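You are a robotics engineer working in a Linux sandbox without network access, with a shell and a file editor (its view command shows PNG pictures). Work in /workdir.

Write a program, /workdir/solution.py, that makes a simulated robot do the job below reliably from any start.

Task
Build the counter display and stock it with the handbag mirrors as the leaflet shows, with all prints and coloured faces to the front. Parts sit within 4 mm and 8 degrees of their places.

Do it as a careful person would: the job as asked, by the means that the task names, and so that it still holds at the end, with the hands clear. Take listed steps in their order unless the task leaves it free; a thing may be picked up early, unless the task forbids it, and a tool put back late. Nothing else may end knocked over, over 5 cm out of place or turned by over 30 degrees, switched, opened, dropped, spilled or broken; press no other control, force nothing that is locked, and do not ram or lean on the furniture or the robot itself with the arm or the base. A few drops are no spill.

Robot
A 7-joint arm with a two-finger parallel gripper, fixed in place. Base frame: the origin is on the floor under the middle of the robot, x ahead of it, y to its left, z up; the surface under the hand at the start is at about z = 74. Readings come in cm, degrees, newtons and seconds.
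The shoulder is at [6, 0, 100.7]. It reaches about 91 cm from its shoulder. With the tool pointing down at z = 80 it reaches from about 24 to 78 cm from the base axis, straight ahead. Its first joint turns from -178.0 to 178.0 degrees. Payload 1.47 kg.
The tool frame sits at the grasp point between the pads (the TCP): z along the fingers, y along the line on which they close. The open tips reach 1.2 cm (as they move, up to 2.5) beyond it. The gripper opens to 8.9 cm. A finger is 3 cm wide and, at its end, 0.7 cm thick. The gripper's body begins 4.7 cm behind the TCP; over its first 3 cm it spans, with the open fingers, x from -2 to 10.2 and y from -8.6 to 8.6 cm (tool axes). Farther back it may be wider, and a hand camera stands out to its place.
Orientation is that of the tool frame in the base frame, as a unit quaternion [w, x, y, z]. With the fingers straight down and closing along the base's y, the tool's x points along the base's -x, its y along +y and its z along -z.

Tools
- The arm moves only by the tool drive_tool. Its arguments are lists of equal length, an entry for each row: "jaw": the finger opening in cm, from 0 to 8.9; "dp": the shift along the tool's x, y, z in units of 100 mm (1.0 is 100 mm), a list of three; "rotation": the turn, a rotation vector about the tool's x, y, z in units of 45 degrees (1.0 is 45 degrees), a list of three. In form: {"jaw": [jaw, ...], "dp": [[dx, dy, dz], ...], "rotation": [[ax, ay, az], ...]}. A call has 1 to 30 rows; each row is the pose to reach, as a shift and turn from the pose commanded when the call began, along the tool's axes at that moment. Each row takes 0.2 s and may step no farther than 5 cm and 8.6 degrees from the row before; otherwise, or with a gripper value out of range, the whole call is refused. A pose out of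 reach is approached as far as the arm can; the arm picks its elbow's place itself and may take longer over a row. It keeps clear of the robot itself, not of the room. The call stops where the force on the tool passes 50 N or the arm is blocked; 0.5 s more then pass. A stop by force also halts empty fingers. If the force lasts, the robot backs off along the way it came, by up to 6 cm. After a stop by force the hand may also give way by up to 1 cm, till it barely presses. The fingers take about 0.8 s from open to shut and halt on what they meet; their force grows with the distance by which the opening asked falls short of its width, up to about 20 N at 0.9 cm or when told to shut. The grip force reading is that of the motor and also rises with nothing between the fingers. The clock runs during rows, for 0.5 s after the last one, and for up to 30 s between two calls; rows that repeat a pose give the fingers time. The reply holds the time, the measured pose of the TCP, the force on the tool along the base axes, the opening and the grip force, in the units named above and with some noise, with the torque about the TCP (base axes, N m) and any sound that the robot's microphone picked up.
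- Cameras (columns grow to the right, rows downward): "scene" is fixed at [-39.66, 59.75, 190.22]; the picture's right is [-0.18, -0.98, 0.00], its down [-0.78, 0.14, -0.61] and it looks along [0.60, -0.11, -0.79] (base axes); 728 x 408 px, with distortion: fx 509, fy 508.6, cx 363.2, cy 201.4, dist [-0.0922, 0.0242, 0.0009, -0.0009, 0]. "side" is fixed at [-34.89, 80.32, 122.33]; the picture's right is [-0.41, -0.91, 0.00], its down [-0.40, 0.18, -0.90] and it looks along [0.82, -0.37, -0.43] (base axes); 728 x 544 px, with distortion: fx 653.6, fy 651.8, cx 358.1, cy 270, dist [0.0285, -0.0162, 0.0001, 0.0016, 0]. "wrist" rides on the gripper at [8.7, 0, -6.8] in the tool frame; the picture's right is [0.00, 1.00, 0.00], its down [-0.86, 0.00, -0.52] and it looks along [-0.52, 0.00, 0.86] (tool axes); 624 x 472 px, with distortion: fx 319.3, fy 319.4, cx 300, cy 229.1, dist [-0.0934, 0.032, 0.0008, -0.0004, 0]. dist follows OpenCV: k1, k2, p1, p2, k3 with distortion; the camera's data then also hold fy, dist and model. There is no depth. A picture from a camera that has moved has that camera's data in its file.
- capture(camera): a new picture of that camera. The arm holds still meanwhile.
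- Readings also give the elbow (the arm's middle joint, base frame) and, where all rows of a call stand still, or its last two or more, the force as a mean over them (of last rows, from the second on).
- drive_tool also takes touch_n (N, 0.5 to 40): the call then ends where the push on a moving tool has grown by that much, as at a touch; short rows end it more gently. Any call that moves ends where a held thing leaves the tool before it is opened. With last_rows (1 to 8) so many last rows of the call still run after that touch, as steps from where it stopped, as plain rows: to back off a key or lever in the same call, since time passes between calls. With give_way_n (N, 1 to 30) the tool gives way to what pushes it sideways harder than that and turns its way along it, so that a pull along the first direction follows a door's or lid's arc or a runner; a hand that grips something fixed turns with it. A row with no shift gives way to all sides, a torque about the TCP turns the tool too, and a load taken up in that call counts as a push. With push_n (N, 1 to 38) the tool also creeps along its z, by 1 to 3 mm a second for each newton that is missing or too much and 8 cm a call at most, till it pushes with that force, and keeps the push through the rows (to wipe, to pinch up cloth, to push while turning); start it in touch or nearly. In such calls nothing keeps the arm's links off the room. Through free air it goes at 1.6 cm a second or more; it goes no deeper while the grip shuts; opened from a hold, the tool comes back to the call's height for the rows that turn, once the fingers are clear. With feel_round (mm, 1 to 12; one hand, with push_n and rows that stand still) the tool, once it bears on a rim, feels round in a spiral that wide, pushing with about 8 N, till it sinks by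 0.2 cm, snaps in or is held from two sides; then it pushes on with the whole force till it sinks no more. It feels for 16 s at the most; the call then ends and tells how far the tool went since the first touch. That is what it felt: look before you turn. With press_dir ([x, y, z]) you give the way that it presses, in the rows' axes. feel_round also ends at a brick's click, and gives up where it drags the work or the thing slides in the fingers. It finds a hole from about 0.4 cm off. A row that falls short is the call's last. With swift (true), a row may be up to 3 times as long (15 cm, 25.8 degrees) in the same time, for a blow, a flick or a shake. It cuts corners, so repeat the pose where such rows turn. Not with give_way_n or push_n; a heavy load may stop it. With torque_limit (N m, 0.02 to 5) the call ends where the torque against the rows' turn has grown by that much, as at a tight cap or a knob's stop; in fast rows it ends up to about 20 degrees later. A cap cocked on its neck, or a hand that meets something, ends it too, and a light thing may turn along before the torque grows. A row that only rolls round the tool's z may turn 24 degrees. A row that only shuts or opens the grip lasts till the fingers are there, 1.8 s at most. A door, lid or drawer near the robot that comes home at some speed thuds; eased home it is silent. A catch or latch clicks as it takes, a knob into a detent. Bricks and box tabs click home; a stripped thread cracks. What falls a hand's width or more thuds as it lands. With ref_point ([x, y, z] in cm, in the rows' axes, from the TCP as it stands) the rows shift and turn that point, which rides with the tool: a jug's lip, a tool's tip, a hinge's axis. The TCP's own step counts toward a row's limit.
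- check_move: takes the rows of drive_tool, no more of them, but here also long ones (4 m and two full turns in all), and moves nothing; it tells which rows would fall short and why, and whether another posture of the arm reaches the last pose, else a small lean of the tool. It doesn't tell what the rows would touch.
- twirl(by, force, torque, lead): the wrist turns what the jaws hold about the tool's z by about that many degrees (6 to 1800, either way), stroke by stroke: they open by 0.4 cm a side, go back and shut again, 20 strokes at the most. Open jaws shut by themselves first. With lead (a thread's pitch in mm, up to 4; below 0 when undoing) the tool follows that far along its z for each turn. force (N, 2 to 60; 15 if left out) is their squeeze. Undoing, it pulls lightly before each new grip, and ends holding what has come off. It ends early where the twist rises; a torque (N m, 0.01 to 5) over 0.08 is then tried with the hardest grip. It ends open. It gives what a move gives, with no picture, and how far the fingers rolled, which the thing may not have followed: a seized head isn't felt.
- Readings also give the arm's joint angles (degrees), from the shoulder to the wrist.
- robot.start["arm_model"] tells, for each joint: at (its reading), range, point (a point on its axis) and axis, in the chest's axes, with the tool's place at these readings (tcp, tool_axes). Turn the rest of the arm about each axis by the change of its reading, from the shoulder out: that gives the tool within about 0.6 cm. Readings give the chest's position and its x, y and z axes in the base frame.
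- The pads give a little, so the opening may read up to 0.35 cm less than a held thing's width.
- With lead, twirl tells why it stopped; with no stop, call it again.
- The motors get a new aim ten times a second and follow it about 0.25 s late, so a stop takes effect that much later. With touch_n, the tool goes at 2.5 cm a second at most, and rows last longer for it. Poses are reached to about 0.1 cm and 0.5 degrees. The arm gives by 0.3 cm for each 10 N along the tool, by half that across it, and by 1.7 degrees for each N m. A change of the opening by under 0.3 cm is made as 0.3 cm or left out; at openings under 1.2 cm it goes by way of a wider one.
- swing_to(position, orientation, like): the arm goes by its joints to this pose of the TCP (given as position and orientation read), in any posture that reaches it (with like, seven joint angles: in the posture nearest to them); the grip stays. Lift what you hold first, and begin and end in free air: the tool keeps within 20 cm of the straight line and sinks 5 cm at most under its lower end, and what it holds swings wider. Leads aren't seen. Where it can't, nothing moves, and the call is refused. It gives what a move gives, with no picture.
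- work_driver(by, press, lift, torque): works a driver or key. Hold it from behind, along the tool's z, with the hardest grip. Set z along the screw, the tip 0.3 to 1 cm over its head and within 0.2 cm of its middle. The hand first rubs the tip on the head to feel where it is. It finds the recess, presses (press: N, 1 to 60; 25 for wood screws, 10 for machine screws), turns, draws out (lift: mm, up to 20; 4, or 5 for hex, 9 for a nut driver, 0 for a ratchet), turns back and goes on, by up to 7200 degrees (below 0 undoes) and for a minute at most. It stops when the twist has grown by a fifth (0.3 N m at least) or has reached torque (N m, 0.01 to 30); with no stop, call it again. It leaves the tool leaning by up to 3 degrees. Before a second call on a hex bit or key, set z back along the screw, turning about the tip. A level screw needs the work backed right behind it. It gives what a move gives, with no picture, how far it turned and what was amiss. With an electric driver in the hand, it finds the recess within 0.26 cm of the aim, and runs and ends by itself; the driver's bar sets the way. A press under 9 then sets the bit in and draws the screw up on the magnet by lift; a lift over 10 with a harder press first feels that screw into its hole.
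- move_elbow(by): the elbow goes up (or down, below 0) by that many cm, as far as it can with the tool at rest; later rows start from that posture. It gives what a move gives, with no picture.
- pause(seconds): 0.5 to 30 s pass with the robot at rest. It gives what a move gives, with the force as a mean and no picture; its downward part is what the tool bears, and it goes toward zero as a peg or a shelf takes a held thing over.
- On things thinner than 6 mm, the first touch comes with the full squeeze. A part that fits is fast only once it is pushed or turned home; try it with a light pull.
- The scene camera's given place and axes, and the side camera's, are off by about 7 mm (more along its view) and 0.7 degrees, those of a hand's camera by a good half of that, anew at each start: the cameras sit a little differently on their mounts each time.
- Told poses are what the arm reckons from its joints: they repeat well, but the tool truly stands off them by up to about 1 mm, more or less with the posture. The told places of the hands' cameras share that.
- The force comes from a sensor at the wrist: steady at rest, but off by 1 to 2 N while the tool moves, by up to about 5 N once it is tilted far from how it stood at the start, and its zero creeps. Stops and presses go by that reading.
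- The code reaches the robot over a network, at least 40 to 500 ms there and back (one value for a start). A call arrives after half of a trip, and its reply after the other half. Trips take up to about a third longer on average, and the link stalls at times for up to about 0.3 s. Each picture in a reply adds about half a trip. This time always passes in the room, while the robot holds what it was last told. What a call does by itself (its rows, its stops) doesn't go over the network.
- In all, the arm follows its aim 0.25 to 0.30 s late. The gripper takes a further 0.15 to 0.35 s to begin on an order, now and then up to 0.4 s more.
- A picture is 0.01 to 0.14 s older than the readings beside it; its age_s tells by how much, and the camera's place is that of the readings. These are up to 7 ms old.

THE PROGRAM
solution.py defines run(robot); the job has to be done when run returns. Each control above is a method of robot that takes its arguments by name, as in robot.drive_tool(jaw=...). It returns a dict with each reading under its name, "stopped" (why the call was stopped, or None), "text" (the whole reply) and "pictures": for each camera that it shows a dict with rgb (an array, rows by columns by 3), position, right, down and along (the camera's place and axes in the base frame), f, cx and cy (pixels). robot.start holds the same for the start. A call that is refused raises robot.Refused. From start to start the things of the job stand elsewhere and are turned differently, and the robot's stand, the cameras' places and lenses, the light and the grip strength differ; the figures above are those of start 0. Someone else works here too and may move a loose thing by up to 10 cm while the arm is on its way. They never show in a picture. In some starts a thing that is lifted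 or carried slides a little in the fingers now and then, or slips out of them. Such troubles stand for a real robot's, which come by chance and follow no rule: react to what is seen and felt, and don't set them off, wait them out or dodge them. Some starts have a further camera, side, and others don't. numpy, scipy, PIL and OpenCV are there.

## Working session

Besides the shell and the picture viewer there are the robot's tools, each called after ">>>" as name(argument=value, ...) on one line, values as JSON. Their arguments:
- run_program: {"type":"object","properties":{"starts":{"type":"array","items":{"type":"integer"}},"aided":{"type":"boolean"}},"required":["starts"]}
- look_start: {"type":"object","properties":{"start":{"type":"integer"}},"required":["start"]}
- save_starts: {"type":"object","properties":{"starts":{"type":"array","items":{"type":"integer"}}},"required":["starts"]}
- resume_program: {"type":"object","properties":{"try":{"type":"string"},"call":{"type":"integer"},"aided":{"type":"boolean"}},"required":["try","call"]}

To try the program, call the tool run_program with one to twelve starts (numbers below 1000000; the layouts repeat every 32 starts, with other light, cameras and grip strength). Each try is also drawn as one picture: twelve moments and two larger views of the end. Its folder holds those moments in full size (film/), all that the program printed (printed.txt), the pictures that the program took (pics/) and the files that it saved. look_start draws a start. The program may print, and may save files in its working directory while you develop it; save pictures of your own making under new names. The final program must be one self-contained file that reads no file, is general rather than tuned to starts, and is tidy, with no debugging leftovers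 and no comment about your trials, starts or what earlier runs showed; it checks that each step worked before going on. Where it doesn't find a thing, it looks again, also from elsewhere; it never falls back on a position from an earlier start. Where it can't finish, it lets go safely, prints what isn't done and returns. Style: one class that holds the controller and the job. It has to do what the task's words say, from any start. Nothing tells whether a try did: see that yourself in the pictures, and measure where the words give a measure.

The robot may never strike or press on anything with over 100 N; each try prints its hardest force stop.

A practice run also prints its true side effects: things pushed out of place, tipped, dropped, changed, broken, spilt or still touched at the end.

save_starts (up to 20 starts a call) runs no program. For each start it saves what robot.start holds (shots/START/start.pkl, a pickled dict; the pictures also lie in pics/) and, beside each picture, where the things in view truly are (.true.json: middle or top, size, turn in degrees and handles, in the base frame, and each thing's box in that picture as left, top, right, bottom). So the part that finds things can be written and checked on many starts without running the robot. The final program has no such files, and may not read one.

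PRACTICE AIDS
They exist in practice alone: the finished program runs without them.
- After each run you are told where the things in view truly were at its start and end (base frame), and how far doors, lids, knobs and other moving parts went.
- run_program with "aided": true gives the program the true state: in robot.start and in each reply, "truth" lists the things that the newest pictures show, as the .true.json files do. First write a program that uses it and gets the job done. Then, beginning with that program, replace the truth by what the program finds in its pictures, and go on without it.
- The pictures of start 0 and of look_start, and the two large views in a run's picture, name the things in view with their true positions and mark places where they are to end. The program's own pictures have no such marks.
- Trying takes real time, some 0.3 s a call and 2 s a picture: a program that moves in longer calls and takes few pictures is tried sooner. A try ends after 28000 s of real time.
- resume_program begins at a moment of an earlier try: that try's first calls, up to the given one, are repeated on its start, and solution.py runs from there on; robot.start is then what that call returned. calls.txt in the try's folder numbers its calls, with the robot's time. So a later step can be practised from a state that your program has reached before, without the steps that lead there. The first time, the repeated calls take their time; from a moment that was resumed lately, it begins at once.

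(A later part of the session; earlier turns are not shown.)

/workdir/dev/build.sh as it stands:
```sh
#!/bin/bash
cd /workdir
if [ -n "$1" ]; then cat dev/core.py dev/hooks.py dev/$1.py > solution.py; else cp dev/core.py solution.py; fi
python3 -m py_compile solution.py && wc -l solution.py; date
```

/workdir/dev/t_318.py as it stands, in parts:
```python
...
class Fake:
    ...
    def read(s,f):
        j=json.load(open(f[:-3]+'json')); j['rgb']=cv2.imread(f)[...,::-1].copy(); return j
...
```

>>> run_program(starts=[327,328,326,331], aided=true)

```text
start 327: the program ran to its end; ended at 1450 s after 845 calls; force stops 0; side effects: none; picture: runs/071_start327/film.png
truly, at the start (base frame, cm): display base middle [49.9, -10.2, 75.0], turned -84.0 degrees; stepped side middle [61.1, 20.6, 80.4], turned -58.0 degrees; sign post middle [57.3, 24.7, 84.3], turned 122.0 degrees; stepped side middle [63.8, 16.3, 80.4], turned -58.0 degrees; sign post middle [59.7, 30.0, 84.3], turned 122.0 degrees; slotted step middle [33.5, -36.4, 74.9], turned -91.0 degrees; slotted step middle [39.8, -39.5, 74.9], turned -92.0 degrees; slotted step middle [46.1, -39.1, 74.9], turned -91.0 degrees; header sign middle [67.4, -50.5, 76.7], turned 86.0 degrees; price ticket middle [53.0, -38.9, 76.5], turned -90.0 degrees; handbag mirror middle [33.1, 29.4, 77.6], turned -80.0 degrees; handbag mirror middle [37.2, 30.1, 77.6], turned -80.0 degrees; handbag mirror middle [41.3, 30.9, 77.6], turned -80.0 degrees; handbag mirror middle [38.5, 22.8, 77.6], turned -80.0 degrees; handbag mirror middle [42.7, 23.5, 77.6], turned -80.0 degrees; handbag mirror middle [34.4, 22.0, 77.6], turned -80.0 degrees
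truly, at the end (base frame, cm): display base middle [49.9, -10.2, 75.0], turned -84.0 degrees; stepped side middle [51.0, -21.4, 80.1], turned -84.0 degrees; sign post middle [58.7, -17.9, 84.4], turned 126.0 degrees; stepped side middle [48.8, 0.9, 80.1], turned -84.0 degrees; sign post middle [57.0, -1.0, 84.4], turned 96.0 degrees; slotted step middle [45.8, -10.7, 79.0], turned -84.0 degrees; slotted step middle [54.1, -9.8, 85.0], turned 96.0 degrees; slotted step middle [50.0, -10.3, 82.0], turned 96.0 degrees; header sign middle [57.9, -9.4, 93.9], turned -84.0 degrees; price ticket middle [41.7, -11.0, 76.8], turned -84.0 degrees; handbag mirror middle [54.1, -9.8, 87.7], turned -84.0 degrees; handbag mirror middle [54.8, -16.4, 87.7], turned -85.0 degrees; handbag mirror middle [53.5, -3.0, 87.7], turned -85.0 degrees; handbag mirror middle [49.3, -3.5, 84.7], turned -84.0 degrees; handbag mirror middle [50.0, -10.2, 84.7], turned -85.0 degrees; handbag mirror middle [45.1, -3.9, 81.7], turned -84.0 degrees
! flipped header
! wrong face header 4
! flipped pink mirror of the top row
! wrong face pink 1
! lose pink shows the wrong face 641
! flipped yellow mirror of the middle row
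! wrong face yellow 1
! lose yellow shows the wrong face 1013
! flipped blue mirror of the bottom row
! wrong face blue 1
! lose blue shows the wrong face 1258
The display is built and stocked.
! t 1449.7 views 209

start 328: the program ran to its end; ended at 1856 s after 945 calls; force stops 0; side effects: none; picture: runs/071_start328/film.png
truly, at the start (base frame, cm): display base middle [38.1, 35.4, 75.0], turned 21.0 degrees; stepped side middle [28.4, 64.4, 80.4], turned -27.0 degrees; sign post middle [23.1, 66.0, 84.3], turned 153.0 degrees; stepped side middle [32.9, 62.1, 80.4], turned -27.0 degrees; sign post middle [22.4, 71.7, 84.3], turned 153.0 degrees; slotted step middle [50.0, 0.7, 74.9], turned -44.0 degrees; slotted step middle [54.4, 8.9, 74.9], turned -39.0 degrees; slotted step middle [60.9, 12.1, 74.9], turned -43.0 degrees; header sign middle [69.4, 30.4, 76.7], turned -51.0 degrees; price ticket middle [66.5, 15.9, 76.5], turned -48.0 degrees; handbag mirror middle [0.3, 49.2, 77.6], turned -45.0 degrees; handbag mirror middle [3.3, 52.2, 77.6], turned -45.0 degrees; handbag mirror middle [6.2, 55.1, 77.6], turned -45.0 degrees; handbag mirror middle [8.5, 46.8, 77.6], turned -45.0 degrees; handbag mirror middle [11.5, 49.8, 77.6], turned -45.0 degrees; handbag mirror middle [5.6, 43.9, 77.6], turned -45.0 degrees
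truly, at the end (base frame, cm): display base middle [38.1, 35.4, 75.0], turned 21.0 degrees; stepped side middle [48.6, 39.5, 80.1], turned 21.0 degrees; sign post middle [27.3, 39.8, 84.4], turned -159.0 degrees; stepped side middle [27.8, 31.3, 80.1], turned 21.0 degrees; sign post middle [43.2, 45.9, 84.4], turned 81.0 degrees; slotted step middle [36.7, 39.2, 85.0], turned 22.0 degrees; slotted step middle [38.3, 35.4, 82.0], turned -158.0 degrees; slotted step middle [39.7, 31.4, 79.0], turned 21.0 degrees; header sign middle [35.3, 42.8, 93.9], turned 21.0 degrees; price ticket middle [41.1, 27.7, 76.8], turned 22.0 degrees; handbag mirror middle [36.8, 39.2, 87.7], turned 22.0 degrees; handbag mirror middle [42.9, 41.7, 87.7], turned 21.0 degrees; handbag mirror middle [30.5, 36.8, 87.7], turned 21.0 degrees; handbag mirror middle [32.2, 32.9, 84.7], turned 21.0 degrees; handbag mirror middle [38.4, 35.4, 84.7], turned 21.0 degrees; handbag mirror middle [33.6, 29.0, 81.7], turned 21.0 degrees
! flipped ticket
! wrong face ticket 4
! flipped pink mirror of the top row
! wrong face pink 1
! lose pink shows the wrong face 767
! flipped yellow mirror of the middle row
! lose yellow is not in its place 1135
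! wrong face yellow 1
! lose yellow shows the wrong face 1253
! flipped blue mirror of the bottom row
! lose blue is not in its place 1486
! lose blue is not in its place 1607
The display is built and stocked.
! t 1856.2 views 235

start 326: the program ran to its end; ended at 1520 s after 793 calls; force stops 0; side effects: none; picture: runs/071_start326/film.png
truly, at the start (base frame, cm): display base middle [51.8, -9.3, 75.0], turned -171.0 degrees; stepped side middle [59.5, 18.1, 80.4], turned -59.0 degrees; sign post middle [55.8, 22.2, 84.3], turned 121.0 degrees; stepped side middle [62.0, 13.8, 80.4], turned -59.0 degrees; sign post middle [58.2, 27.5, 84.3], turned 121.0 degrees; slotted step middle [31.9, -51.2, 74.9], turned 100.0 degrees; slotted step middle [40.9, -39.7, 74.9], turned -91.0 degrees; slotted step middle [47.4, -41.0, 74.9], turned -91.0 degrees; header sign middle [67.0, -49.6, 76.7], turned 107.0 degrees; price ticket middle [53.5, -39.1, 76.5], turned -92.0 degrees; handbag mirror middle [31.5, 27.8, 77.6], turned -88.0 degrees; handbag mirror middle [35.7, 27.9, 77.6], turned -88.0 degrees; handbag mirror middle [39.9, 28.1, 77.6], turned -88.0 degrees; handbag mirror middle [36.0, 20.4, 77.6], turned -88.0 degrees; handbag mirror middle [40.2, 20.6, 77.6], turned -88.0 degrees; handbag mirror middle [31.8, 20.3, 77.6], turned -88.0 degrees
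truly, at the end (base frame, cm): display base middle [51.8, -9.3, 75.0], turned -171.0 degrees; stepped side middle [40.8, -10.9, 80.1], turned -171.0 degrees; sign post middle [44.7, -18.5, 84.4], turned 9.0 degrees; stepped side middle [63.0, -7.6, 80.1], turned -171.0 degrees; sign post middle [61.5, -16.0, 84.4], turned 9.0 degrees; slotted step middle [51.9, -9.2, 82.0], turned -171.0 degrees; slotted step middle [51.2, -5.0, 79.0], turned 9.0 degrees; slotted step middle [52.5, -13.3, 85.0], turned -171.0 degrees; header sign middle [53.1, -17.2, 93.9], turned -171.0 degrees; price ticket middle [50.7, -1.2, 76.8], turned -171.0 degrees; handbag mirror middle [52.5, -13.3, 87.7], turned -171.0 degrees; handbag mirror middle [46.0, -14.3, 87.7], turned -171.0 degrees; handbag mirror middle [59.2, -12.3, 87.7], turned -171.0 degrees; handbag mirror middle [58.6, -8.2, 84.7], turned -171.0 degrees; handbag mirror middle [51.9, -9.2, 84.7], turned -172.0 degrees; handbag mirror middle [57.9, -4.0, 81.7], turned -171.0 degrees
! flipped header
! wrong face header 4
! flipped pink mirror of the top row
! wrong face pink 1
! lose pink shows the wrong face 704
! flipped yellow mirror of the middle row
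! wrong face yellow 1
! lose yellow shows the wrong face 1066
! flipped blue mirror of the bottom row
! wrong face blue 1
! lose blue shows the wrong face 1328
The display is built and stocked.
! t 1520.3 views 201

start 331: the program ran to its end; ended at 1775 s after 903 calls; force stops 0; side effects: none; picture: runs/071_start331/film.png
truly, at the start (base frame, cm): display base middle [45.2, 34.7, 75.0], turned -110.0 degrees; stepped side middle [31.5, 61.5, 80.4], turned -41.0 degrees; sign post middle [26.7, 64.3, 84.3], turned 139.0 degrees; stepped side middle [35.2, 58.2, 80.4], turned -41.0 degrees; sign post middle [27.4, 70.0, 84.3], turned 139.0 degrees; slotted step middle [58.8, -2.1, 74.9], turned -43.0 degrees; slotted step middle [62.7, 3.2, 74.9], turned -43.0 degrees; slotted step middle [67.5, 11.1, 74.9], turned -48.0 degrees; header sign middle [78.9, 26.9, 76.7], turned -56.0 degrees; price ticket middle [74.7, 14.8, 76.5], turned -45.0 degrees; handbag mirror middle [9.2, 49.5, 77.6], turned -43.0 degrees; handbag mirror middle [12.1, 52.5, 77.6], turned -43.0 degrees; handbag mirror middle [14.9, 55.6, 77.6], turned -43.0 degrees; handbag mirror middle [17.6, 47.5, 77.6], turned -43.0 degrees; handbag mirror middle [20.4, 50.5, 77.6], turned -43.0 degrees; handbag mirror middle [14.7, 44.4, 77.6], turned -43.0 degrees
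truly, at the end (base frame, cm): display base middle [45.2, 34.7, 75.0], turned -110.0 degrees; stepped side middle [41.5, 24.2, 80.1], turned -110.0 degrees; sign post middle [55.7, 39.9, 84.4], turned 70.0 degrees; stepped side middle [49.2, 45.2, 80.1], turned -110.0 degrees; sign post middle [49.8, 23.9, 84.4], turned -140.0 degrees; slotted step middle [45.3, 34.7, 82.0], turned 70.0 degrees; slotted step middle [41.4, 36.2, 79.0], turned -110.0 degrees; slotted step middle [49.4, 33.3, 85.0], turned 70.0 degrees; header sign middle [52.8, 31.9, 93.9], turned -110.0 degrees; price ticket middle [37.6, 37.6, 76.8], turned -110.0 degrees; handbag mirror middle [43.1, 28.5, 84.7], turned -110.0 degrees; handbag mirror middle [47.1, 26.9, 87.7], turned -110.0 degrees; handbag mirror middle [51.7, 39.5, 87.7], turned -111.0 degrees; handbag mirror middle [47.7, 41.1, 84.7], turned -110.0 degrees; handbag mirror middle [45.4, 34.7, 84.7], turned -110.0 degrees; handbag mirror middle [49.3, 33.3, 87.7], turned -110.0 degrees
! flipped ticket
! wrong face ticket 4
! flipped pink mirror of the top row
! wrong face pink 1
! lose pink shows the wrong face 724
! lose pink slipped out of the fingers 997
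! flipped yellow mirror of the middle row
! wrong face yellow 1
! lose yellow shows the wrong face 1226
! lose yellow stands beside its place 1362
! flipped blue mirror of the bottom row
! wrong face blue 1
! lose blue shows the wrong face 1572
The display is built and stocked.
! t 1775.1 views 230
```

```bash
cd /workdir && dev/build.sh && cmp solution.py dev/core.py && echo same && cp dev/core.py dev/core_072.py && wc solution.py && python3 -c "import ast;ast.parse(open('solution.py').read())" && grep -n -i -E "truth|open\(|imwrite|np\.save|pickle|start [0-9]|trial|debug" solution.py; ls runs | tail -5; cat dev/ends.py; head -3 tmp/e65.txt
```

```text
1911 solution.py
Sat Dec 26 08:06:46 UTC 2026
same
  1911  13195 106155 solution.py
070_start351
071_start326
071_start327
071_start328
071_start331
import numpy as np,sys
# order in each line: base, side, post, side, post, step x3, header, ticket, mirror x6 (x y z yaw)
K=['side','post','side','post','step','step','step','header','ticket']+['mirror']*6
N={'side':[(s*11.2,0,80.1) for s in(1,-1)],'post':[(s*8.5,8,84.4) for s in(1,-1)],'step':[(0,-4.2,79),(0,0,82),(0,4.2,85)],
   'header':[(0,8,93.9)],'ticket':[(0,-8.2,76.8)],'mirror':[(x,y,z) for x in(-6.7,0,6.7) for y,z in((-4.2,81.7),(0,84.7),(4.2,87.7))]}
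for l in open(sys.argv[1]):
    st,*v=l.split(); v=np.array(v,float).reshape(16,4); b=v[0]; a=np.radians(b[3]); R=np.array([[np.cos(a),np.sin(a)],[-np.sin(a),np.cos(a)]])
    worst=(0,'');wa=0;used=set()
    for k,t in zip(K,v[1:]):
        p=np.r_[R@(t[:2]-b[:2]),t[2]]; d=np.linalg.norm(np.array(N[k])-p,axis=1); used.add((k,d.argmin()))
        worst=max(worst,(d.min(),k)); m={'post':None,'step':180}.get(k,360)
        if m: wa=max(wa,abs((t[3]-b[3]+m/2)%m-m/2))
    print(st,'worst %.1f mm (%s)'%(10*worst[0],worst[1]),'worst turn',wa,'distinct seats',len(used))
2035 43.2 37.8 75 -37 52.1 31.0 80.1 -38 41.3 49.3 84.4 -67 34.3 44.7 80.1 -37 54.8 39.0 84.4 142 40.7 34.6 79 -37 43.3 37.9 82 -37 45.8 41.2 85 -37 48.1 44.1 93.9 -37 38.2 31.3 76.8 -37 35.5 38.6 81.7 -37 40.7 34.6 81.7 -37 46.1 30.5 81.7 -37 38.0 41.9 84.7 -38 43.3 37.9 84.7 -37 48.7 33.8 84.7 -37
2048 44.2 38.5 75 113 39.9 48.9 80.1 113 40.1 27.6 84.4 83 48.6 28.2 80.1 113 33.6 43.2 84.4 -158 40.4 36.9 85 -67 44.3 38.5 82 -67 48.1 40.3 79 113 36.9 35.5 93.9 113 51.8 41.7 76.8 113 41.6 44.7 84.7 113 46.9 32.4 84.7 113 44.3 38.5 84.7 113 37.8 43.1 87.7 114 43.1 30.8 87.7 113 40.4 37.0 87.7 113
2093 52.8 -11.0 75 -6 64.0 -12.2 80.1 -6 45.2 -2.2 84.4 -96 41.7 -9.9 80.1 -6 62.1 -4.0 84.4 2 52.9 -11.1 82 174 52.4 -15.3 79 174 53.3 -6.9 85 -6 53.7 -3.2 93.9 -6 52.0 -19.2 76.8 -6 53.2 -7.0 87.7 -6 59.9 -7.6 87.7 -6 46.6 -6.3 87.7 -6 46.2 -10.3 84.7 -6 52.8 -11.1 84.7 -6 59.5 -11.7 84.7 -6
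```

>>> run_program(starts=[334,335,336,337,338,339,340,341,342,343,344,345])

```text
start 334: the program ran to its end; ended at 985 s after 524 calls; force stops 0; side effects: none; picture: runs/072_start334/film.png
truly, at the start (base frame, cm): display base middle [50.9, -1.0, 75.0], turned -15.0 degrees; stepped side middle [55.6, 26.7, 80.4], turned -93.0 degrees; sign post middle [54.9, 32.2, 84.3], turned 87.0 degrees; stepped side middle [55.4, 21.7, 80.4], turned -93.0 degrees; sign post middle [59.8, 35.2, 84.3], turned 87.0 degrees; slotted step middle [32.1, -41.6, 74.9], turned 89.0 degrees; slotted step middle [39.5, -32.6, 74.9], turned -93.0 degrees; slotted step middle [47.3, -33.0, 74.9], turned -98.0 degrees; header sign middle [66.6, -25.7, 76.7], turned 105.0 degrees; price ticket middle [55.0, -34.0, 76.5], turned -90.0 degrees; handbag mirror middle [35.7, 34.3, 77.6], turned -92.0 degrees; handbag mirror middle [39.9, 34.2, 77.6], turned -92.0 degrees; handbag mirror middle [44.1, 34.0, 77.6], turned -92.0 degrees; handbag mirror middle [39.7, 26.7, 77.6], turned -92.0 degrees; handbag mirror middle [43.9, 26.5, 77.6], turned -92.0 degrees; handbag mirror middle [35.5, 26.8, 77.6], turned -92.0 degrees
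truly, at the end (base frame, cm): display base middle [50.9, -1.0, 75.0], turned -15.0 degrees; stepped side middle [61.7, -4.0, 80.1], turned -15.0 degrees; sign post middle [44.7, 8.8, 84.4], turned -105.0 degrees; stepped side middle [40.1, 1.8, 80.1], turned -15.0 degrees; sign post middle [61.2, 4.5, 84.4], turned -15.0 degrees; slotted step middle [52.1, 2.9, 85.0], turned -15.0 degrees; slotted step middle [49.8, -5.2, 79.0], turned 165.0 degrees; slotted step middle [50.9, -1.2, 82.0], turned 165.0 degrees; header sign middle [53.0, 6.6, 93.9], turned -15.0 degrees; price ticket middle [48.8, -9.0, 76.8], turned -15.0 degrees; handbag mirror middle [57.4, -2.9, 84.7], turned -16.0 degrees; handbag mirror middle [58.6, 1.1, 87.7], turned -15.0 degrees; handbag mirror middle [45.6, 4.6, 87.7], turned -16.0 degrees; handbag mirror middle [49.8, -5.2, 81.7], turned -14.0 degrees; handbag mirror middle [50.9, -1.2, 84.7], turned -15.0 degrees; handbag mirror middle [43.3, -3.5, 81.7], turned -15.0 degrees
The display is built and stocked.

start 335: the program ran to its end; ended at 1111 s after 577 calls; force stops 0; side effects: none; picture: runs/072_start335/film.png
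truly, at the start (base frame, cm): display base middle [51.6, 2.8, 75.0], turned 5.0 degrees; stepped side middle [58.2, 28.9, 80.4], turned -91.0 degrees; sign post middle [57.3, 34.4, 84.3], turned 89.0 degrees; stepped side middle [58.0, 23.9, 80.4], turned -91.0 degrees; sign post middle [62.2, 37.5, 84.3], turned 89.0 degrees; slotted step middle [33.4, -23.7, 74.9], turned 89.0 degrees; slotted step middle [39.8, -25.5, 74.9], turned -93.0 degrees; slotted step middle [47.4, -23.4, 74.9], turned -93.0 degrees; header sign middle [61.4, -25.9, 77.2], turned -87.0 degrees; price ticket middle [56.7, -26.2, 76.5], turned -87.0 degrees; handbag mirror middle [32.5, 36.2, 77.6], turned -83.0 degrees; handbag mirror middle [36.7, 36.7, 77.6], turned -83.0 degrees; handbag mirror middle [40.9, 37.2, 77.6], turned -83.0 degrees; handbag mirror middle [37.7, 29.3, 77.6], turned -83.0 degrees; handbag mirror middle [41.8, 29.8, 77.6], turned -83.0 degrees; handbag mirror middle [33.5, 28.7, 77.6], turned -83.0 degrees
truly, at the end (base frame, cm): display base middle [51.6, 2.8, 75.0], turned 5.0 degrees; stepped side middle [62.8, 3.8, 80.1], turned 5.0 degrees; sign post middle [42.4, 9.9, 84.4], turned -90.0 degrees; stepped side middle [40.5, 1.7, 80.1], turned 6.0 degrees; sign post middle [59.3, 11.5, 84.4], turned 6.0 degrees; slotted step middle [51.3, 6.9, 85.0], turned -175.0 degrees; slotted step middle [52.1, -1.5, 79.0], turned -174.0 degrees; slotted step middle [51.7, 2.7, 82.0], turned -175.0 degrees; header sign middle [50.9, 10.6, 93.9], turned 5.0 degrees; price ticket middle [52.4, -5.4, 76.8], turned 5.0 degrees; handbag mirror middle [51.3, 6.8, 87.7], turned 5.0 degrees; handbag mirror middle [57.9, 7.5, 87.7], turned 4.0 degrees; handbag mirror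 middle [44.6, 6.2, 87.7], turned 6.0 degrees; handbag mirror middle [45.0, 2.0, 84.7], turned 5.0 degrees; handbag mirror middle [51.6, 2.7, 84.7], turned 6.0 degrees; handbag mirror middle [58.3, 3.3, 84.7], turned 6.0 degrees
Left side: the side slipped out of the fingers.
The display is built and stocked.

start 336: the program ran to its end; ended at 889 s after 525 calls; force stops 0; side effects: none; picture: runs/072_start336/film.png
truly, at the start (base frame, cm): display base middle [41.1, 2.3, 75.0], turned 0.0 degrees; stepped side middle [54.5, 28.3, 80.4], turned -71.0 degrees; sign post middle [51.8, 33.2, 84.3], turned 109.0 degrees; stepped side middle [56.1, 23.6, 80.4], turned -71.0 degrees; sign post middle [55.3, 37.8, 84.3], turned 109.0 degrees; slotted step middle [25.9, -29.7, 74.9], turned -94.0 degrees; slotted step middle [33.9, -28.3, 74.9], turned -96.0 degrees; slotted step middle [41.7, -24.0, 74.9], turned -86.0 degrees; header sign middle [60.9, -16.8, 76.7], turned -88.0 degrees; price ticket middle [49.1, -30.7, 76.5], turned -89.0 degrees; handbag mirror middle [27.7, 37.7, 77.6], turned -98.0 degrees; handbag mirror middle [31.8, 37.1, 77.6], turned -98.0 degrees; handbag mirror middle [36.0, 36.5, 77.6], turned -98.0 degrees; handbag mirror middle [30.7, 29.7, 77.6], turned -98.0 degrees; handbag mirror middle [34.9, 29.1, 77.6], turned -98.0 degrees; handbag mirror middle [26.6, 30.3, 77.6], turned -98.0 degrees
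truly, at the end (base frame, cm): display base middle [41.1, 2.3, 75.0], turned 0.0 degrees; stepped side middle [52.3, 2.3, 80.1], turned 0.0 degrees; sign post middle [49.7, 10.3, 84.4], turned 150.0 degrees; stepped side middle [29.9, 2.4, 80.1], turned 0.0 degrees; sign post middle [32.7, 10.4, 84.4], turned 149.0 degrees; slotted step middle [41.1, 6.6, 85.0], turned 180.0 degrees; slotted step middle [41.1, 2.4, 82.0], turned 180.0 degrees; slotted step middle [41.1, -1.8, 79.0], turned 180.0 degrees; header sign middle [41.2, 10.4, 93.9], turned 0.0 degrees; price ticket middle [41.2, -5.9, 76.8], turned 0.0 degrees; handbag mirror middle [41.2, 6.6, 87.7], turned 0.0 degrees; handbag mirror middle [34.5, 2.5, 84.7], turned 0.0 degrees; handbag mirror middle [34.5, 6.7, 87.7], turned 0.0 degrees; handbag mirror middle [47.9, 6.7, 87.7], turned 0.0 degrees; handbag mirror middle [41.2, 2.5, 84.7], turned 0.0 degrees; handbag mirror middle [47.9, 2.5, 84.7], turned 0.0 degrees
The display is built and stocked.

start 337: the program ran to its end; ended at 1131 s after 666 calls; force stops 0; side effects: none; picture: runs/072_start337/film.png
truly, at the start (base frame, cm): display base middle [53.5, 34.0, 75.0], turned -137.0 degrees; stepped side middle [39.3, 52.2, 80.4], turned -59.0 degrees; sign post middle [35.6, 56.4, 84.3], turned 121.0 degrees; stepped side middle [41.9, 47.9, 80.4], turned -59.0 degrees; sign post middle [38.1, 61.6, 84.3], turned 121.0 degrees; slotted step middle [54.8, -2.4, 74.9], turned 137.0 degrees; slotted step middle [62.0, -0.6, 74.9], turned -48.0 degrees; slotted step middle [70.2, 3.4, 74.9], turned -47.0 degrees; header sign middle [74.4, 24.1, 76.7], turned -36.0 degrees; price ticket middle [73.2, 11.0, 76.5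], turned -43.0 degrees; handbag mirror middle [11.1, 43.0, 77.6], turned -52.0 degrees; handbag mirror middle [14.4, 45.6, 77.6], turned -52.0 degrees; handbag mirror middle [17.7, 48.2, 77.6], turned -52.0 degrees; handbag mirror middle [19.1, 39.7, 77.6], turned -52.0 degrees; handbag mirror middle [22.4, 42.3, 77.6], turned -52.0 degrees; handbag mirror middle [15.8, 37.1, 77.6], turned -52.0 degrees
truly, at the end (base frame, cm): display base middle [53.5, 34.0, 75.0], turned -137.0 degrees; stepped side middle [45.3, 26.5, 80.1], turned -137.0 degrees; sign post middle [65.2, 34.0, 84.4], turned 163.0 degrees; stepped side middle [61.7, 41.7, 80.1], turned -137.0 degrees; sign post middle [52.7, 22.4, 84.4], turned 73.0 degrees; slotted step middle [50.6, 37.1, 79.0], turned 43.0 degrees; slotted step middle [53.6, 34.1, 82.0], turned -137.0 degrees; slotted step middle [56.3, 31.1, 85.0], turned 43.0 degrees; header sign middle [58.9, 28.1, 93.9], turned -137.0 degrees; price ticket middle [47.9, 40.0, 76.8], turned -137.0 degrees; handbag mirror middle [56.3, 31.1, 87.7], turned -137.0 degrees; handbag mirror middle [51.4, 26.5, 87.7], turned -137.0 degrees; handbag mirror middle [61.2, 35.6, 87.7], turned -137.0 degrees; handbag mirror middle [58.5, 38.7, 84.7], turned -137.0 degrees; handbag mirror middle [53.5, 34.1, 84.7], turned -138.0 degrees; handbag mirror middle [48.7, 29.5, 84.7], turned -137.0 degrees
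Right side: the side slipped out of the fingers.
Middle step: the step slipped out of the fingers.
Blue mirror of the bottom row: the blue slipped out of the fingers.
The display is built and stocked.

start 338: the program ran to its end; ended at 1100 s after 537 calls; force stops 0; side effects: none; picture: runs/072_start338/film.png
truly, at the start (base frame, cm): display base middle [47.8, 35.5, 75.0], turned -43.0 degrees; stepped side middle [30.8, 60.6, 80.4], turned -26.0 degrees; sign post middle [25.4, 62.1, 84.3], turned 154.0 degrees; stepped side middle [35.3, 58.4, 80.4], turned -26.0 degrees; sign post middle [24.6, 67.8, 84.3], turned 154.0 degrees; slotted step middle [41.4, 11.7, 74.9], turned -52.0 degrees; slotted step middle [58.8, 4.4, 74.9], turned -42.0 degrees; slotted step middle [66.9, 10.7, 74.9], turned -38.0 degrees; header sign middle [75.2, 25.1, 77.2], turned -50.0 degrees; price ticket middle [71.6, 22.1, 76.5], turned -50.0 degrees; handbag mirror middle [8.0, 48.5, 77.6], turned -57.0 degrees; handbag mirror middle [11.5, 50.8, 77.6], turned -57.0 degrees; handbag mirror middle [15.0, 53.1, 77.6], turned -57.0 degrees; handbag mirror middle [15.6, 44.5, 77.6], turned -57.0 degrees; handbag mirror middle [19.1, 46.9, 77.6], turned -57.0 degrees; handbag mirror middle [12.1, 42.2, 77.6], turned -57.0 degrees
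truly, at the end (base frame, cm): display base middle [47.8, 35.5, 75.0], turned -43.0 degrees; stepped side middle [39.7, 43.2, 80.1], turned -43.0 degrees; sign post middle [47.1, 47.2, 84.5], turned 136.0 degrees; stepped side middle [55.9, 27.8, 80.1], turned -43.0 degrees; sign post middle [59.5, 35.5, 84.4], turned 17.0 degrees; slotted step middle [50.8, 38.5, 85.0], turned 136.0 degrees; slotted step middle [45.0, 32.5, 79.0], turned -43.0 degrees; slotted step middle [47.9, 35.6, 82.0], turned 136.0 degrees; header sign middle [53.3, 41.4, 93.9], turned -44.0 degrees; price ticket middle [42.2, 29.5, 76.8], turned -44.0 degrees; handbag mirror middle [40.1, 37.1, 81.7], turned -43.0 degrees; handbag mirror middle [45.0, 32.5, 81.7], turned -44.0 degrees; handbag mirror middle [49.9, 27.8, 81.7], turned -44.0 degrees; handbag mirror middle [43.1, 40.1, 84.7], turned -44.0 degrees; handbag mirror middle [47.9, 35.5, 84.7], turned -43.0 degrees; handbag mirror middle [52.8, 30.9, 84.7], turned -43.0 degrees
The display is built and stocked.

start 339: the program ran to its end; ended at 1213 s after 640 calls; force stops 0; side effects: none; picture: runs/072_start339/film.png
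truly, at the start (base frame, cm): display base middle [43.2, 37.8, 75.0], turned -37.0 degrees; stepped side middle [32.1, 62.5, 80.4], turned -54.0 degrees; sign post middle [28.0, 66.4, 84.3], turned 126.0 degrees; stepped side middle [35.0, 58.5, 80.4], turned -54.0 degrees; sign post middle [30.0, 71.8, 84.3], turned 126.0 degrees; slotted step middle [47.9, 11.5, 74.9], turned 135.0 degrees; slotted step middle [63.0, 9.3, 74.9], turned -45.0 degrees; slotted step middle [66.0, 14.8, 74.9], turned -45.0 degrees; header sign middle [73.1, 32.5, 76.7], turned 145.0 degrees; price ticket middle [67.2, 21.9, 76.5], turned -47.0 degrees; handbag mirror middle [7.1, 57.1, 77.6], turned -58.0 degrees; handbag mirror middle [10.7, 59.4, 77.6], turned -58.0 degrees; handbag mirror middle [14.2, 61.6, 77.6], turned -58.0 degrees; handbag mirror middle [14.7, 53.0, 77.6], turned -58.0 degrees; handbag mirror middle [18.2, 55.3, 77.6], turned -58.0 degrees; handbag mirror middle [11.1, 50.8, 77.6], turned -58.0 degrees
truly, at the end (base frame, cm): display base middle [43.2, 37.8, 75.0], turned -37.0 degrees; stepped side middle [52.0, 31.0, 80.1], turned -37.0 degrees; sign post middle [41.2, 49.3, 84.4], turned -7.0 degrees; stepped side middle [34.2, 44.7, 80.1], turned -37.0 degrees; sign post middle [54.8, 39.0, 84.5], turned 143.0 degrees; slotted step middle [40.7, 34.6, 79.0], turned 143.0 degrees; slotted step middle [43.2, 37.9, 82.0], turned -37.0 degrees; slotted step middle [45.7, 41.2, 85.0], turned 143.0 degrees; header sign middle [48.0, 44.2, 93.9], turned -37.0 degrees; price ticket middle [38.1, 31.3, 76.8], turned -37.0 degrees; handbag mirror middle [45.7, 41.3, 87.7], turned -37.0 degrees; handbag mirror middle [51.0, 37.3, 87.7], turned -37.0 degrees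; handbag mirror middle [40.3, 45.3, 87.7], turned -38.0 degrees; handbag mirror middle [37.8, 42.0, 84.7], turned -38.0 degrees; handbag mirror middle [43.1, 38.0, 84.7], turned -38.0 degrees; handbag mirror middle [48.5, 33.9, 84.7], turned -37.0 degrees
Top step: the step slipped out of the fingers.
Pink mirror of the middle row: the pink slipped out of the fingers.
Yellow mirror of the bottom row: the yellow slipped out of the fingers.
The display is built and stocked.

start 340: the program ran to its end; ended at 1650 s after 780 calls; force stops 0; side effects: none; picture: runs/072_start340/film.png
truly, at the start (base frame, cm): display base middle [43.2, -1.0, 75.0], turned 88.0 degrees; stepped side middle [59.0, 32.3, 80.4], turned -102.0 degrees; sign post middle [59.1, 37.9, 84.3], turned 78.0 degrees; stepped side middle [58.0, 27.4, 80.4], turned -102.0 degrees; sign post middle [64.5, 40.1, 84.3], turned 78.0 degrees; slotted step middle [31.6, -29.3, 74.9], turned -91.0 degrees; slotted step middle [37.7, -32.5, 74.9], turned -89.0 degrees; slotted step middle [46.9, -31.4, 74.9], turned -87.0 degrees; header sign middle [66.6, -28.8, 76.7], turned 101.0 degrees; price ticket middle [58.2, -32.4, 76.5], turned -84.0 degrees; handbag mirror middle [33.0, 36.5, 77.6], turned -78.0 degrees; handbag mirror middle [37.2, 37.4, 77.6], turned -78.0 degrees; handbag mirror middle [41.3, 38.2, 77.6], turned -78.0 degrees; handbag mirror middle [38.7, 30.1, 77.6], turned -78.0 degrees; handbag mirror middle [42.8, 30.9, 77.6], turned -78.0 degrees; handbag mirror middle [34.6, 29.2, 77.6], turned -78.0 degrees
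truly, at the end (base frame, cm): display base middle [43.2, -1.0, 75.0], turned 88.0 degrees; stepped side middle [43.6, 10.2, 80.1], turned 88.0 degrees; sign post middle [34.9, -9.2, 84.5], turned -2.0 degrees; stepped side middle [42.8, -12.2, 80.1], turned 88.0 degrees; sign post middle [35.5, 7.7, 84.4], turned 28.0 degrees; slotted step middle [39.0, -0.9, 85.0], turned 88.0 degrees; slotted step middle [47.3, -1.2, 79.0], turned 88.0 degrees; slotted step middle [43.2, -1.0, 82.0], turned 88.0 degrees; header sign middle [35.2, -0.8, 93.9], turned 88.0 degrees; price ticket middle [51.4, -1.4, 76.8], turned 88.0 degrees; handbag mirror middle [38.9, -0.9, 87.7], turned 88.0 degrees; handbag mirror middle [39.1, 5.7, 87.7], turned 88.0 degrees; handbag mirror middle [38.8, -7.6, 87.7], turned 88.0 degrees; handbag mirror middle [42.9, -7.8, 84.7], turned 88.0 degrees; handbag mirror middle [43.2, -1.0, 84.7], turned 88.0 degrees; handbag mirror middle [47.1, -7.9, 81.7], turned 88.0 degrees
Bottom step: the step slipped out of the fingers.
Middle step: the step is not where it was.
Yellow mirror of the top row: the yellow slipped out of the fingers.
Blue mirror of the top row: the blue slipped out of the fingers.
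Blue mirror of the top row: the blue shows the wrong face.
Yellow mirror of the middle row: the yellow slipped out of the fingers.
The display is built and stocked.

start 341: the program ran to its end; ended at 1097 s after 525 calls; force stops 0; side effects: none; picture: runs/072_start341/film.png
truly, at the start (base frame, cm): display base middle [49.8, 0.7, 75.0], turned -29.0 degrees; stepped side middle [53.9, 31.9, 80.4], turned -76.0 degrees; sign post middle [51.6, 36.9, 84.3], turned 104.0 degrees; stepped side middle [55.2, 27.0, 80.4], turned -76.0 degrees; sign post middle [55.5, 41.2, 84.3], turned 104.0 degrees; slotted step middle [28.9, -0.1, 74.9], turned 93.0 degrees; slotted step middle [31.1, -29.9, 74.9], turned -87.0 degrees; slotted step middle [40.9, -33.2, 74.9], turned -95.0 degrees; header sign middle [65.2, -26.2, 76.7], turned -83.0 degrees; price ticket middle [50.4, -33.9, 76.5], turned -78.0 degrees; handbag mirror middle [30.8, 39.0, 77.6], turned -100.0 degrees; handbag mirror middle [35.0, 38.2, 77.6], turned -100.0 degrees; handbag mirror middle [39.1, 37.5, 77.6], turned -100.0 degrees; handbag mirror middle [33.7, 30.9, 77.6], turned -100.0 degrees; handbag mirror middle [37.8, 30.1, 77.6], turned -100.0 degrees; handbag mirror middle [29.5, 31.6, 77.6], turned -100.0 degrees
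truly, at the end (base frame, cm): display base middle [49.8, 0.7, 75.0], turned -29.0 degrees; stepped side middle [59.7, -4.6, 80.1], turned -28.0 degrees; sign post middle [46.1, 11.8, 84.4], turned -119.0 degrees; stepped side middle [40.0, 6.1, 80.1], turned -28.0 degrees; sign post middle [61.1, 3.7, 84.4], turned -29.0 degrees; slotted step middle [51.9, 4.4, 85.0], turned 152.0 degrees; slotted step middle [49.9, 0.7, 82.0], turned -29.0 degrees; slotted step middle [47.8, -2.9, 79.0], turned -29.0 degrees; header sign middle [53.6, 7.7, 93.9], turned -29.0 degrees; price ticket middle [45.9, -6.5, 76.8], turned -28.0 degrees; handbag mirror middle [55.8, -2.5, 84.7], turned -28.0 degrees; handbag mirror middle [57.8, 1.3, 87.7], turned -28.0 degrees; handbag mirror middle [49.9, 0.6, 84.7], turned -28.0 degrees; handbag mirror middle [44.0, 4.0, 84.7], turned -29.0 degrees; handbag mirror middle [53.7, -6.2, 81.7], turned -29.0 degrees; handbag mirror middle [51.9, 4.4, 87.7], turned -28.0 degrees
The display is built and stocked.

start 342: the program ran to its end; ended at 968 s after 572 calls; force stops 0; side effects: none; picture: runs/072_start342/film.png
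truly, at the start (base frame, cm): display base middle [50.6, 11.6, 75.0], turned -6.0 degrees; stepped side middle [60.3, 34.4, 80.4], turned -87.0 degrees; sign post middle [59.0, 39.8, 84.3], turned 93.0 degrees; stepped side middle [60.5, 29.4, 80.4], turned -87.0 degrees; sign post middle [63.7, 43.2, 84.3], turned 93.0 degrees; slotted step middle [33.6, -25.9, 74.9], turned -87.0 degrees; slotted step middle [41.4, -25.1, 74.9], turned -95.0 degrees; slotted step middle [54.2, -3.9, 74.9], turned -177.0 degrees; header sign middle [65.8, -19.0, 76.7], turned 87.0 degrees; price ticket middle [54.1, -24.5, 76.5], turned -82.0 degrees; handbag mirror middle [33.7, 44.7, 77.6], turned -86.0 degrees; handbag mirror middle [37.9, 45.0, 77.6], turned -86.0 degrees; handbag mirror middle [42.1, 45.3, 77.6], turned -86.0 degrees; handbag mirror middle [38.5, 37.5, 77.6], turned -86.0 degrees; handbag mirror middle [42.6, 37.8, 77.6], turned -86.0 degrees; handbag mirror middle [34.3, 37.2, 77.6], turned -86.0 degrees
truly, at the end (base frame, cm): display base middle [50.6, 11.6, 75.0], turned -6.0 degrees; stepped side middle [61.8, 10.4, 80.1], turned -6.0 degrees; sign post middle [42.9, 20.4, 84.4], turned 54.0 degrees; stepped side middle [39.5, 12.8, 80.1], turned -6.0 degrees; sign post middle [59.9, 18.7, 84.4], turned -36.0 degrees; slotted step middle [50.2, 7.5, 79.0], turned 174.0 degrees; slotted step middle [50.7, 11.7, 82.0], turned -6.0 degrees; slotted step middle [51.0, 15.8, 85.0], turned 174.0 degrees; header sign middle [51.3, 19.6, 93.9], turned -6.0 degrees; price ticket middle [49.8, 3.4, 76.8], turned -6.0 degrees; handbag mirror middle [43.5, 8.1, 81.7], turned -6.0 degrees; handbag mirror middle [50.2, 7.5, 81.7], turned -6.0 degrees; handbag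 mirror middle [44.4, 16.5, 87.7], turned -6.0 degrees; handbag mirror middle [44.0, 12.4, 84.7], turned -6.0 degrees; handbag mirror middle [56.8, 6.8, 81.7], turned -6.0 degrees; handbag mirror middle [57.3, 11.0, 84.7], turned -6.0 degrees
Blue mirror of the bottom row: the blue slipped out of the fingers.
The display is built and stocked.

start 343: the program ran to its end; ended at 966 s after 527 calls; force stops 0; side effects: none; picture: runs/072_start343/film.png
truly, at the start (base frame, cm): display base middle [45.7, 5.3, 75.0], turned -10.0 degrees; stepped side middle [58.0, 32.6, 80.4], turned -97.0 degrees; sign post middle [57.6, 38.2, 84.3], turned 83.0 degrees; stepped side middle [57.4, 27.7, 80.4], turned -97.0 degrees; sign post middle [62.7, 40.8, 84.3], turned 83.0 degrees; slotted step middle [25.6, -17.2, 74.9], turned 93.0 degrees; slotted step middle [34.2, -28.5, 74.9], turned -90.0 degrees; slotted step middle [40.7, -26.1, 74.9], turned -89.0 degrees; header sign middle [61.6, -25.2, 76.7], turned 102.0 degrees; price ticket middle [49.3, -20.5, 76.5], turned -94.0 degrees; handbag mirror middle [27.8, 42.4, 77.6], turned -87.0 degrees; handbag mirror middle [32.0, 42.7, 77.6], turned -87.0 degrees; handbag mirror middle [36.2, 42.9, 77.6], turned -87.0 degrees; handbag mirror middle [32.4, 35.2, 77.6], turned -87.0 degrees; handbag mirror middle [36.6, 35.5, 77.6], turned -87.0 degrees; handbag mirror middle [28.2, 35.0, 77.6], turned -87.0 degrees
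truly, at the end (base frame, cm): display base middle [45.7, 5.3, 75.0], turned -10.0 degrees; stepped side middle [56.7, 3.2, 80.1], turned -10.0 degrees; sign post middle [38.8, 14.6, 84.4], turned -101.0 degrees; stepped side middle [34.7, 7.3, 80.1], turned -10.0 degrees; sign post middle [55.5, 11.6, 84.4], turned -41.0 degrees; slotted step middle [46.4, 9.3, 85.0], turned -10.0 degrees; slotted step middle [45.6, 5.2, 82.0], turned -10.0 degrees; slotted step middle [44.9, 1.0, 79.0], turned -10.0 degrees; header sign middle [47.2, 13.0, 93.9], turned -10.0 degrees; price ticket middle [44.2, -2.8, 76.8], turned -11.0 degrees; handbag mirror middle [52.3, 3.9, 84.7], turned -11.0 degrees; handbag mirror middle [39.1, 6.3, 84.7], turned -10.0 degrees; handbag mirror middle [45.7, 5.1, 84.7], turned -10.0 degrees; handbag mirror middle [44.9, 1.0, 81.7], turned -10.0 degrees; handbag mirror middle [51.5, -0.2, 81.7], turned -10.0 degrees; handbag mirror middle [38.3, 2.2, 81.7], turned -11.0 degrees
The display is built and stocked.

start 344: the program ran to its end; ended at 917 s after 557 calls; force stops 0; side effects: none; picture: runs/072_start344/film.png
truly, at the start (base frame, cm): display base middle [43.5, 44.7, 75.0], turned 55.0 degrees; stepped side middle [33.4, 67.3, 80.4], turned -49.0 degrees; sign post middle [29.0, 70.8, 84.3], turned 131.0 degrees; stepped side middle [36.6, 63.5, 80.4], turned -49.0 degrees; sign post middle [30.6, 76.4, 84.3], turned 131.0 degrees; slotted step middle [45.0, 12.0, 74.9], turned -34.0 degrees; slotted step middle [57.1, 12.1, 74.9], turned -48.0 degrees; slotted step middle [63.1, 19.8, 74.9], turned -46.0 degrees; header sign middle [69.4, 32.2, 77.2], turned -30.0 degrees; price ticket middle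 [67.1, 28.1, 76.5], turned -30.0 degrees; handbag mirror middle [5.9, 61.2, 77.6], turned -45.0 degrees; handbag mirror middle [8.9, 64.2, 77.6], turned -45.0 degrees; handbag mirror middle [11.9, 67.2, 77.6], turned -45.0 degrees; handbag mirror middle [14.2, 58.9, 77.6], turned -45.0 degrees; handbag mirror middle [17.2, 61.9, 77.6], turned -45.0 degrees; handbag mirror middle [11.2, 55.9, 77.6], turned -45.0 degrees
truly, at the end (base frame, cm): display base middle [43.5, 44.7, 75.0], turned 55.0 degrees; stepped side middle [50.0, 53.9, 80.1], turned 55.0 degrees; sign post middle [32.1, 42.4, 84.4], turned 25.0 degrees; stepped side middle [37.1, 35.6, 80.1], turned 55.0 degrees; sign post middle [41.8, 56.3, 84.4], turned 55.0 degrees; slotted step middle [47.1, 42.3, 79.0], turned 55.0 degrees; slotted step middle [43.6, 44.7, 82.0], turned 55.0 degrees; slotted step middle [40.2, 47.2, 85.0], turned -125.0 degrees; header sign middle [37.0, 49.4, 93.9], turned 55.0 degrees; price ticket middle [50.3, 40.1, 76.8], turned 55.0 degrees; handbag mirror middle [40.3, 47.2, 87.7], turned 55.0 degrees; handbag mirror middle [44.2, 52.7, 87.7], turned 55.0 degrees; handbag mirror middle [36.5, 41.7, 87.7], turned 55.0 degrees; handbag mirror middle [39.9, 39.3, 84.7], turned 55.0 degrees; handbag mirror middle [43.7, 44.8, 84.7], turned 55.0 degrees; handbag mirror middle [47.6, 50.2, 84.7], turned 55.0 degrees
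The display is built and stocked.

start 345: the program ran to its end; ended at 1358 s after 673 calls; force stops 0; side effects: none; picture: runs/072_start345/film.png
truly, at the start (base frame, cm): display base middle [44.3, 33.6, 75.0], turned 30.0 degrees; stepped side middle [32.6, 58.5, 80.4], turned -65.0 degrees; sign post middle [29.4, 63.1, 84.3], turned 115.0 degrees; stepped side middle [34.7, 54.0, 80.4], turned -65.0 degrees; sign post middle [32.4, 68.0, 84.3], turned 115.0 degrees; slotted step middle [52.0, 0.5, 74.9], turned -46.0 degrees; slotted step middle [62.3, 1.7, 74.9], turned -46.0 degrees; slotted step middle [63.8, 9.3, 74.9], turned -40.0 degrees; header sign middle [64.5, 39.7, 76.7], turned 135.0 degrees; price ticket middle [77.1, 14.0, 76.5], turned -7.0 degrees; handbag mirror middle [9.5, 48.0, 77.6], turned -39.0 degrees; handbag mirror middle [12.1, 51.2, 77.6], turned -39.0 degrees; handbag mirror middle [14.8, 54.5, 77.6], turned -39.0 degrees; handbag mirror middle [17.9, 46.5, 77.6], turned -39.0 degrees; handbag mirror middle [20.6, 49.7, 77.6], turned -39.0 degrees; handbag mirror middle [15.3, 43.2, 77.6], turned -39.0 degrees
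truly, at the end (base frame, cm): display base middle [44.3, 33.6, 75.0], turned 30.0 degrees; stepped side middle [54.0, 39.3, 80.1], turned 30.0 degrees; sign post middle [32.9, 36.3, 84.4], turned -60.0 degrees; stepped side middle [34.6, 28.1, 80.1], turned 30.0 degrees; sign post middle [47.6, 44.8, 84.4], turned 0.0 degrees; slotted step middle [46.3, 30.1, 79.0], turned -150.0 degrees; slotted step middle [42.2, 37.3, 85.0], turned 30.0 degrees; slotted step middle [44.3, 33.7, 82.0], turned 30.0 degrees; header sign middle [40.3, 40.6, 93.9], turned 30.0 degrees; price ticket middle [48.3, 26.5, 76.8], turned 30.0 degrees; handbag mirror middle [42.2, 37.4, 87.7], turned 30.0 degrees; handbag mirror middle [48.0, 40.7, 87.7], turned 30.0 degrees; handbag mirror middle [36.3, 34.1, 87.7], turned 30.0 degrees; handbag mirror middle [38.4, 30.4, 84.7], turned 30.0 degrees; handbag mirror middle [44.3, 33.7, 84.7], turned 29.0 degrees; handbag mirror middle [40.6, 26.7, 81.7], turned 30.0 degrees
Bottom step: the step is not where it was.
Yellow mirror of the middle row: the yellow slipped out of the fingers.
Yellow mirror of the middle row: the yellow slipped out of the fingers.
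The display is built and stocked.
```

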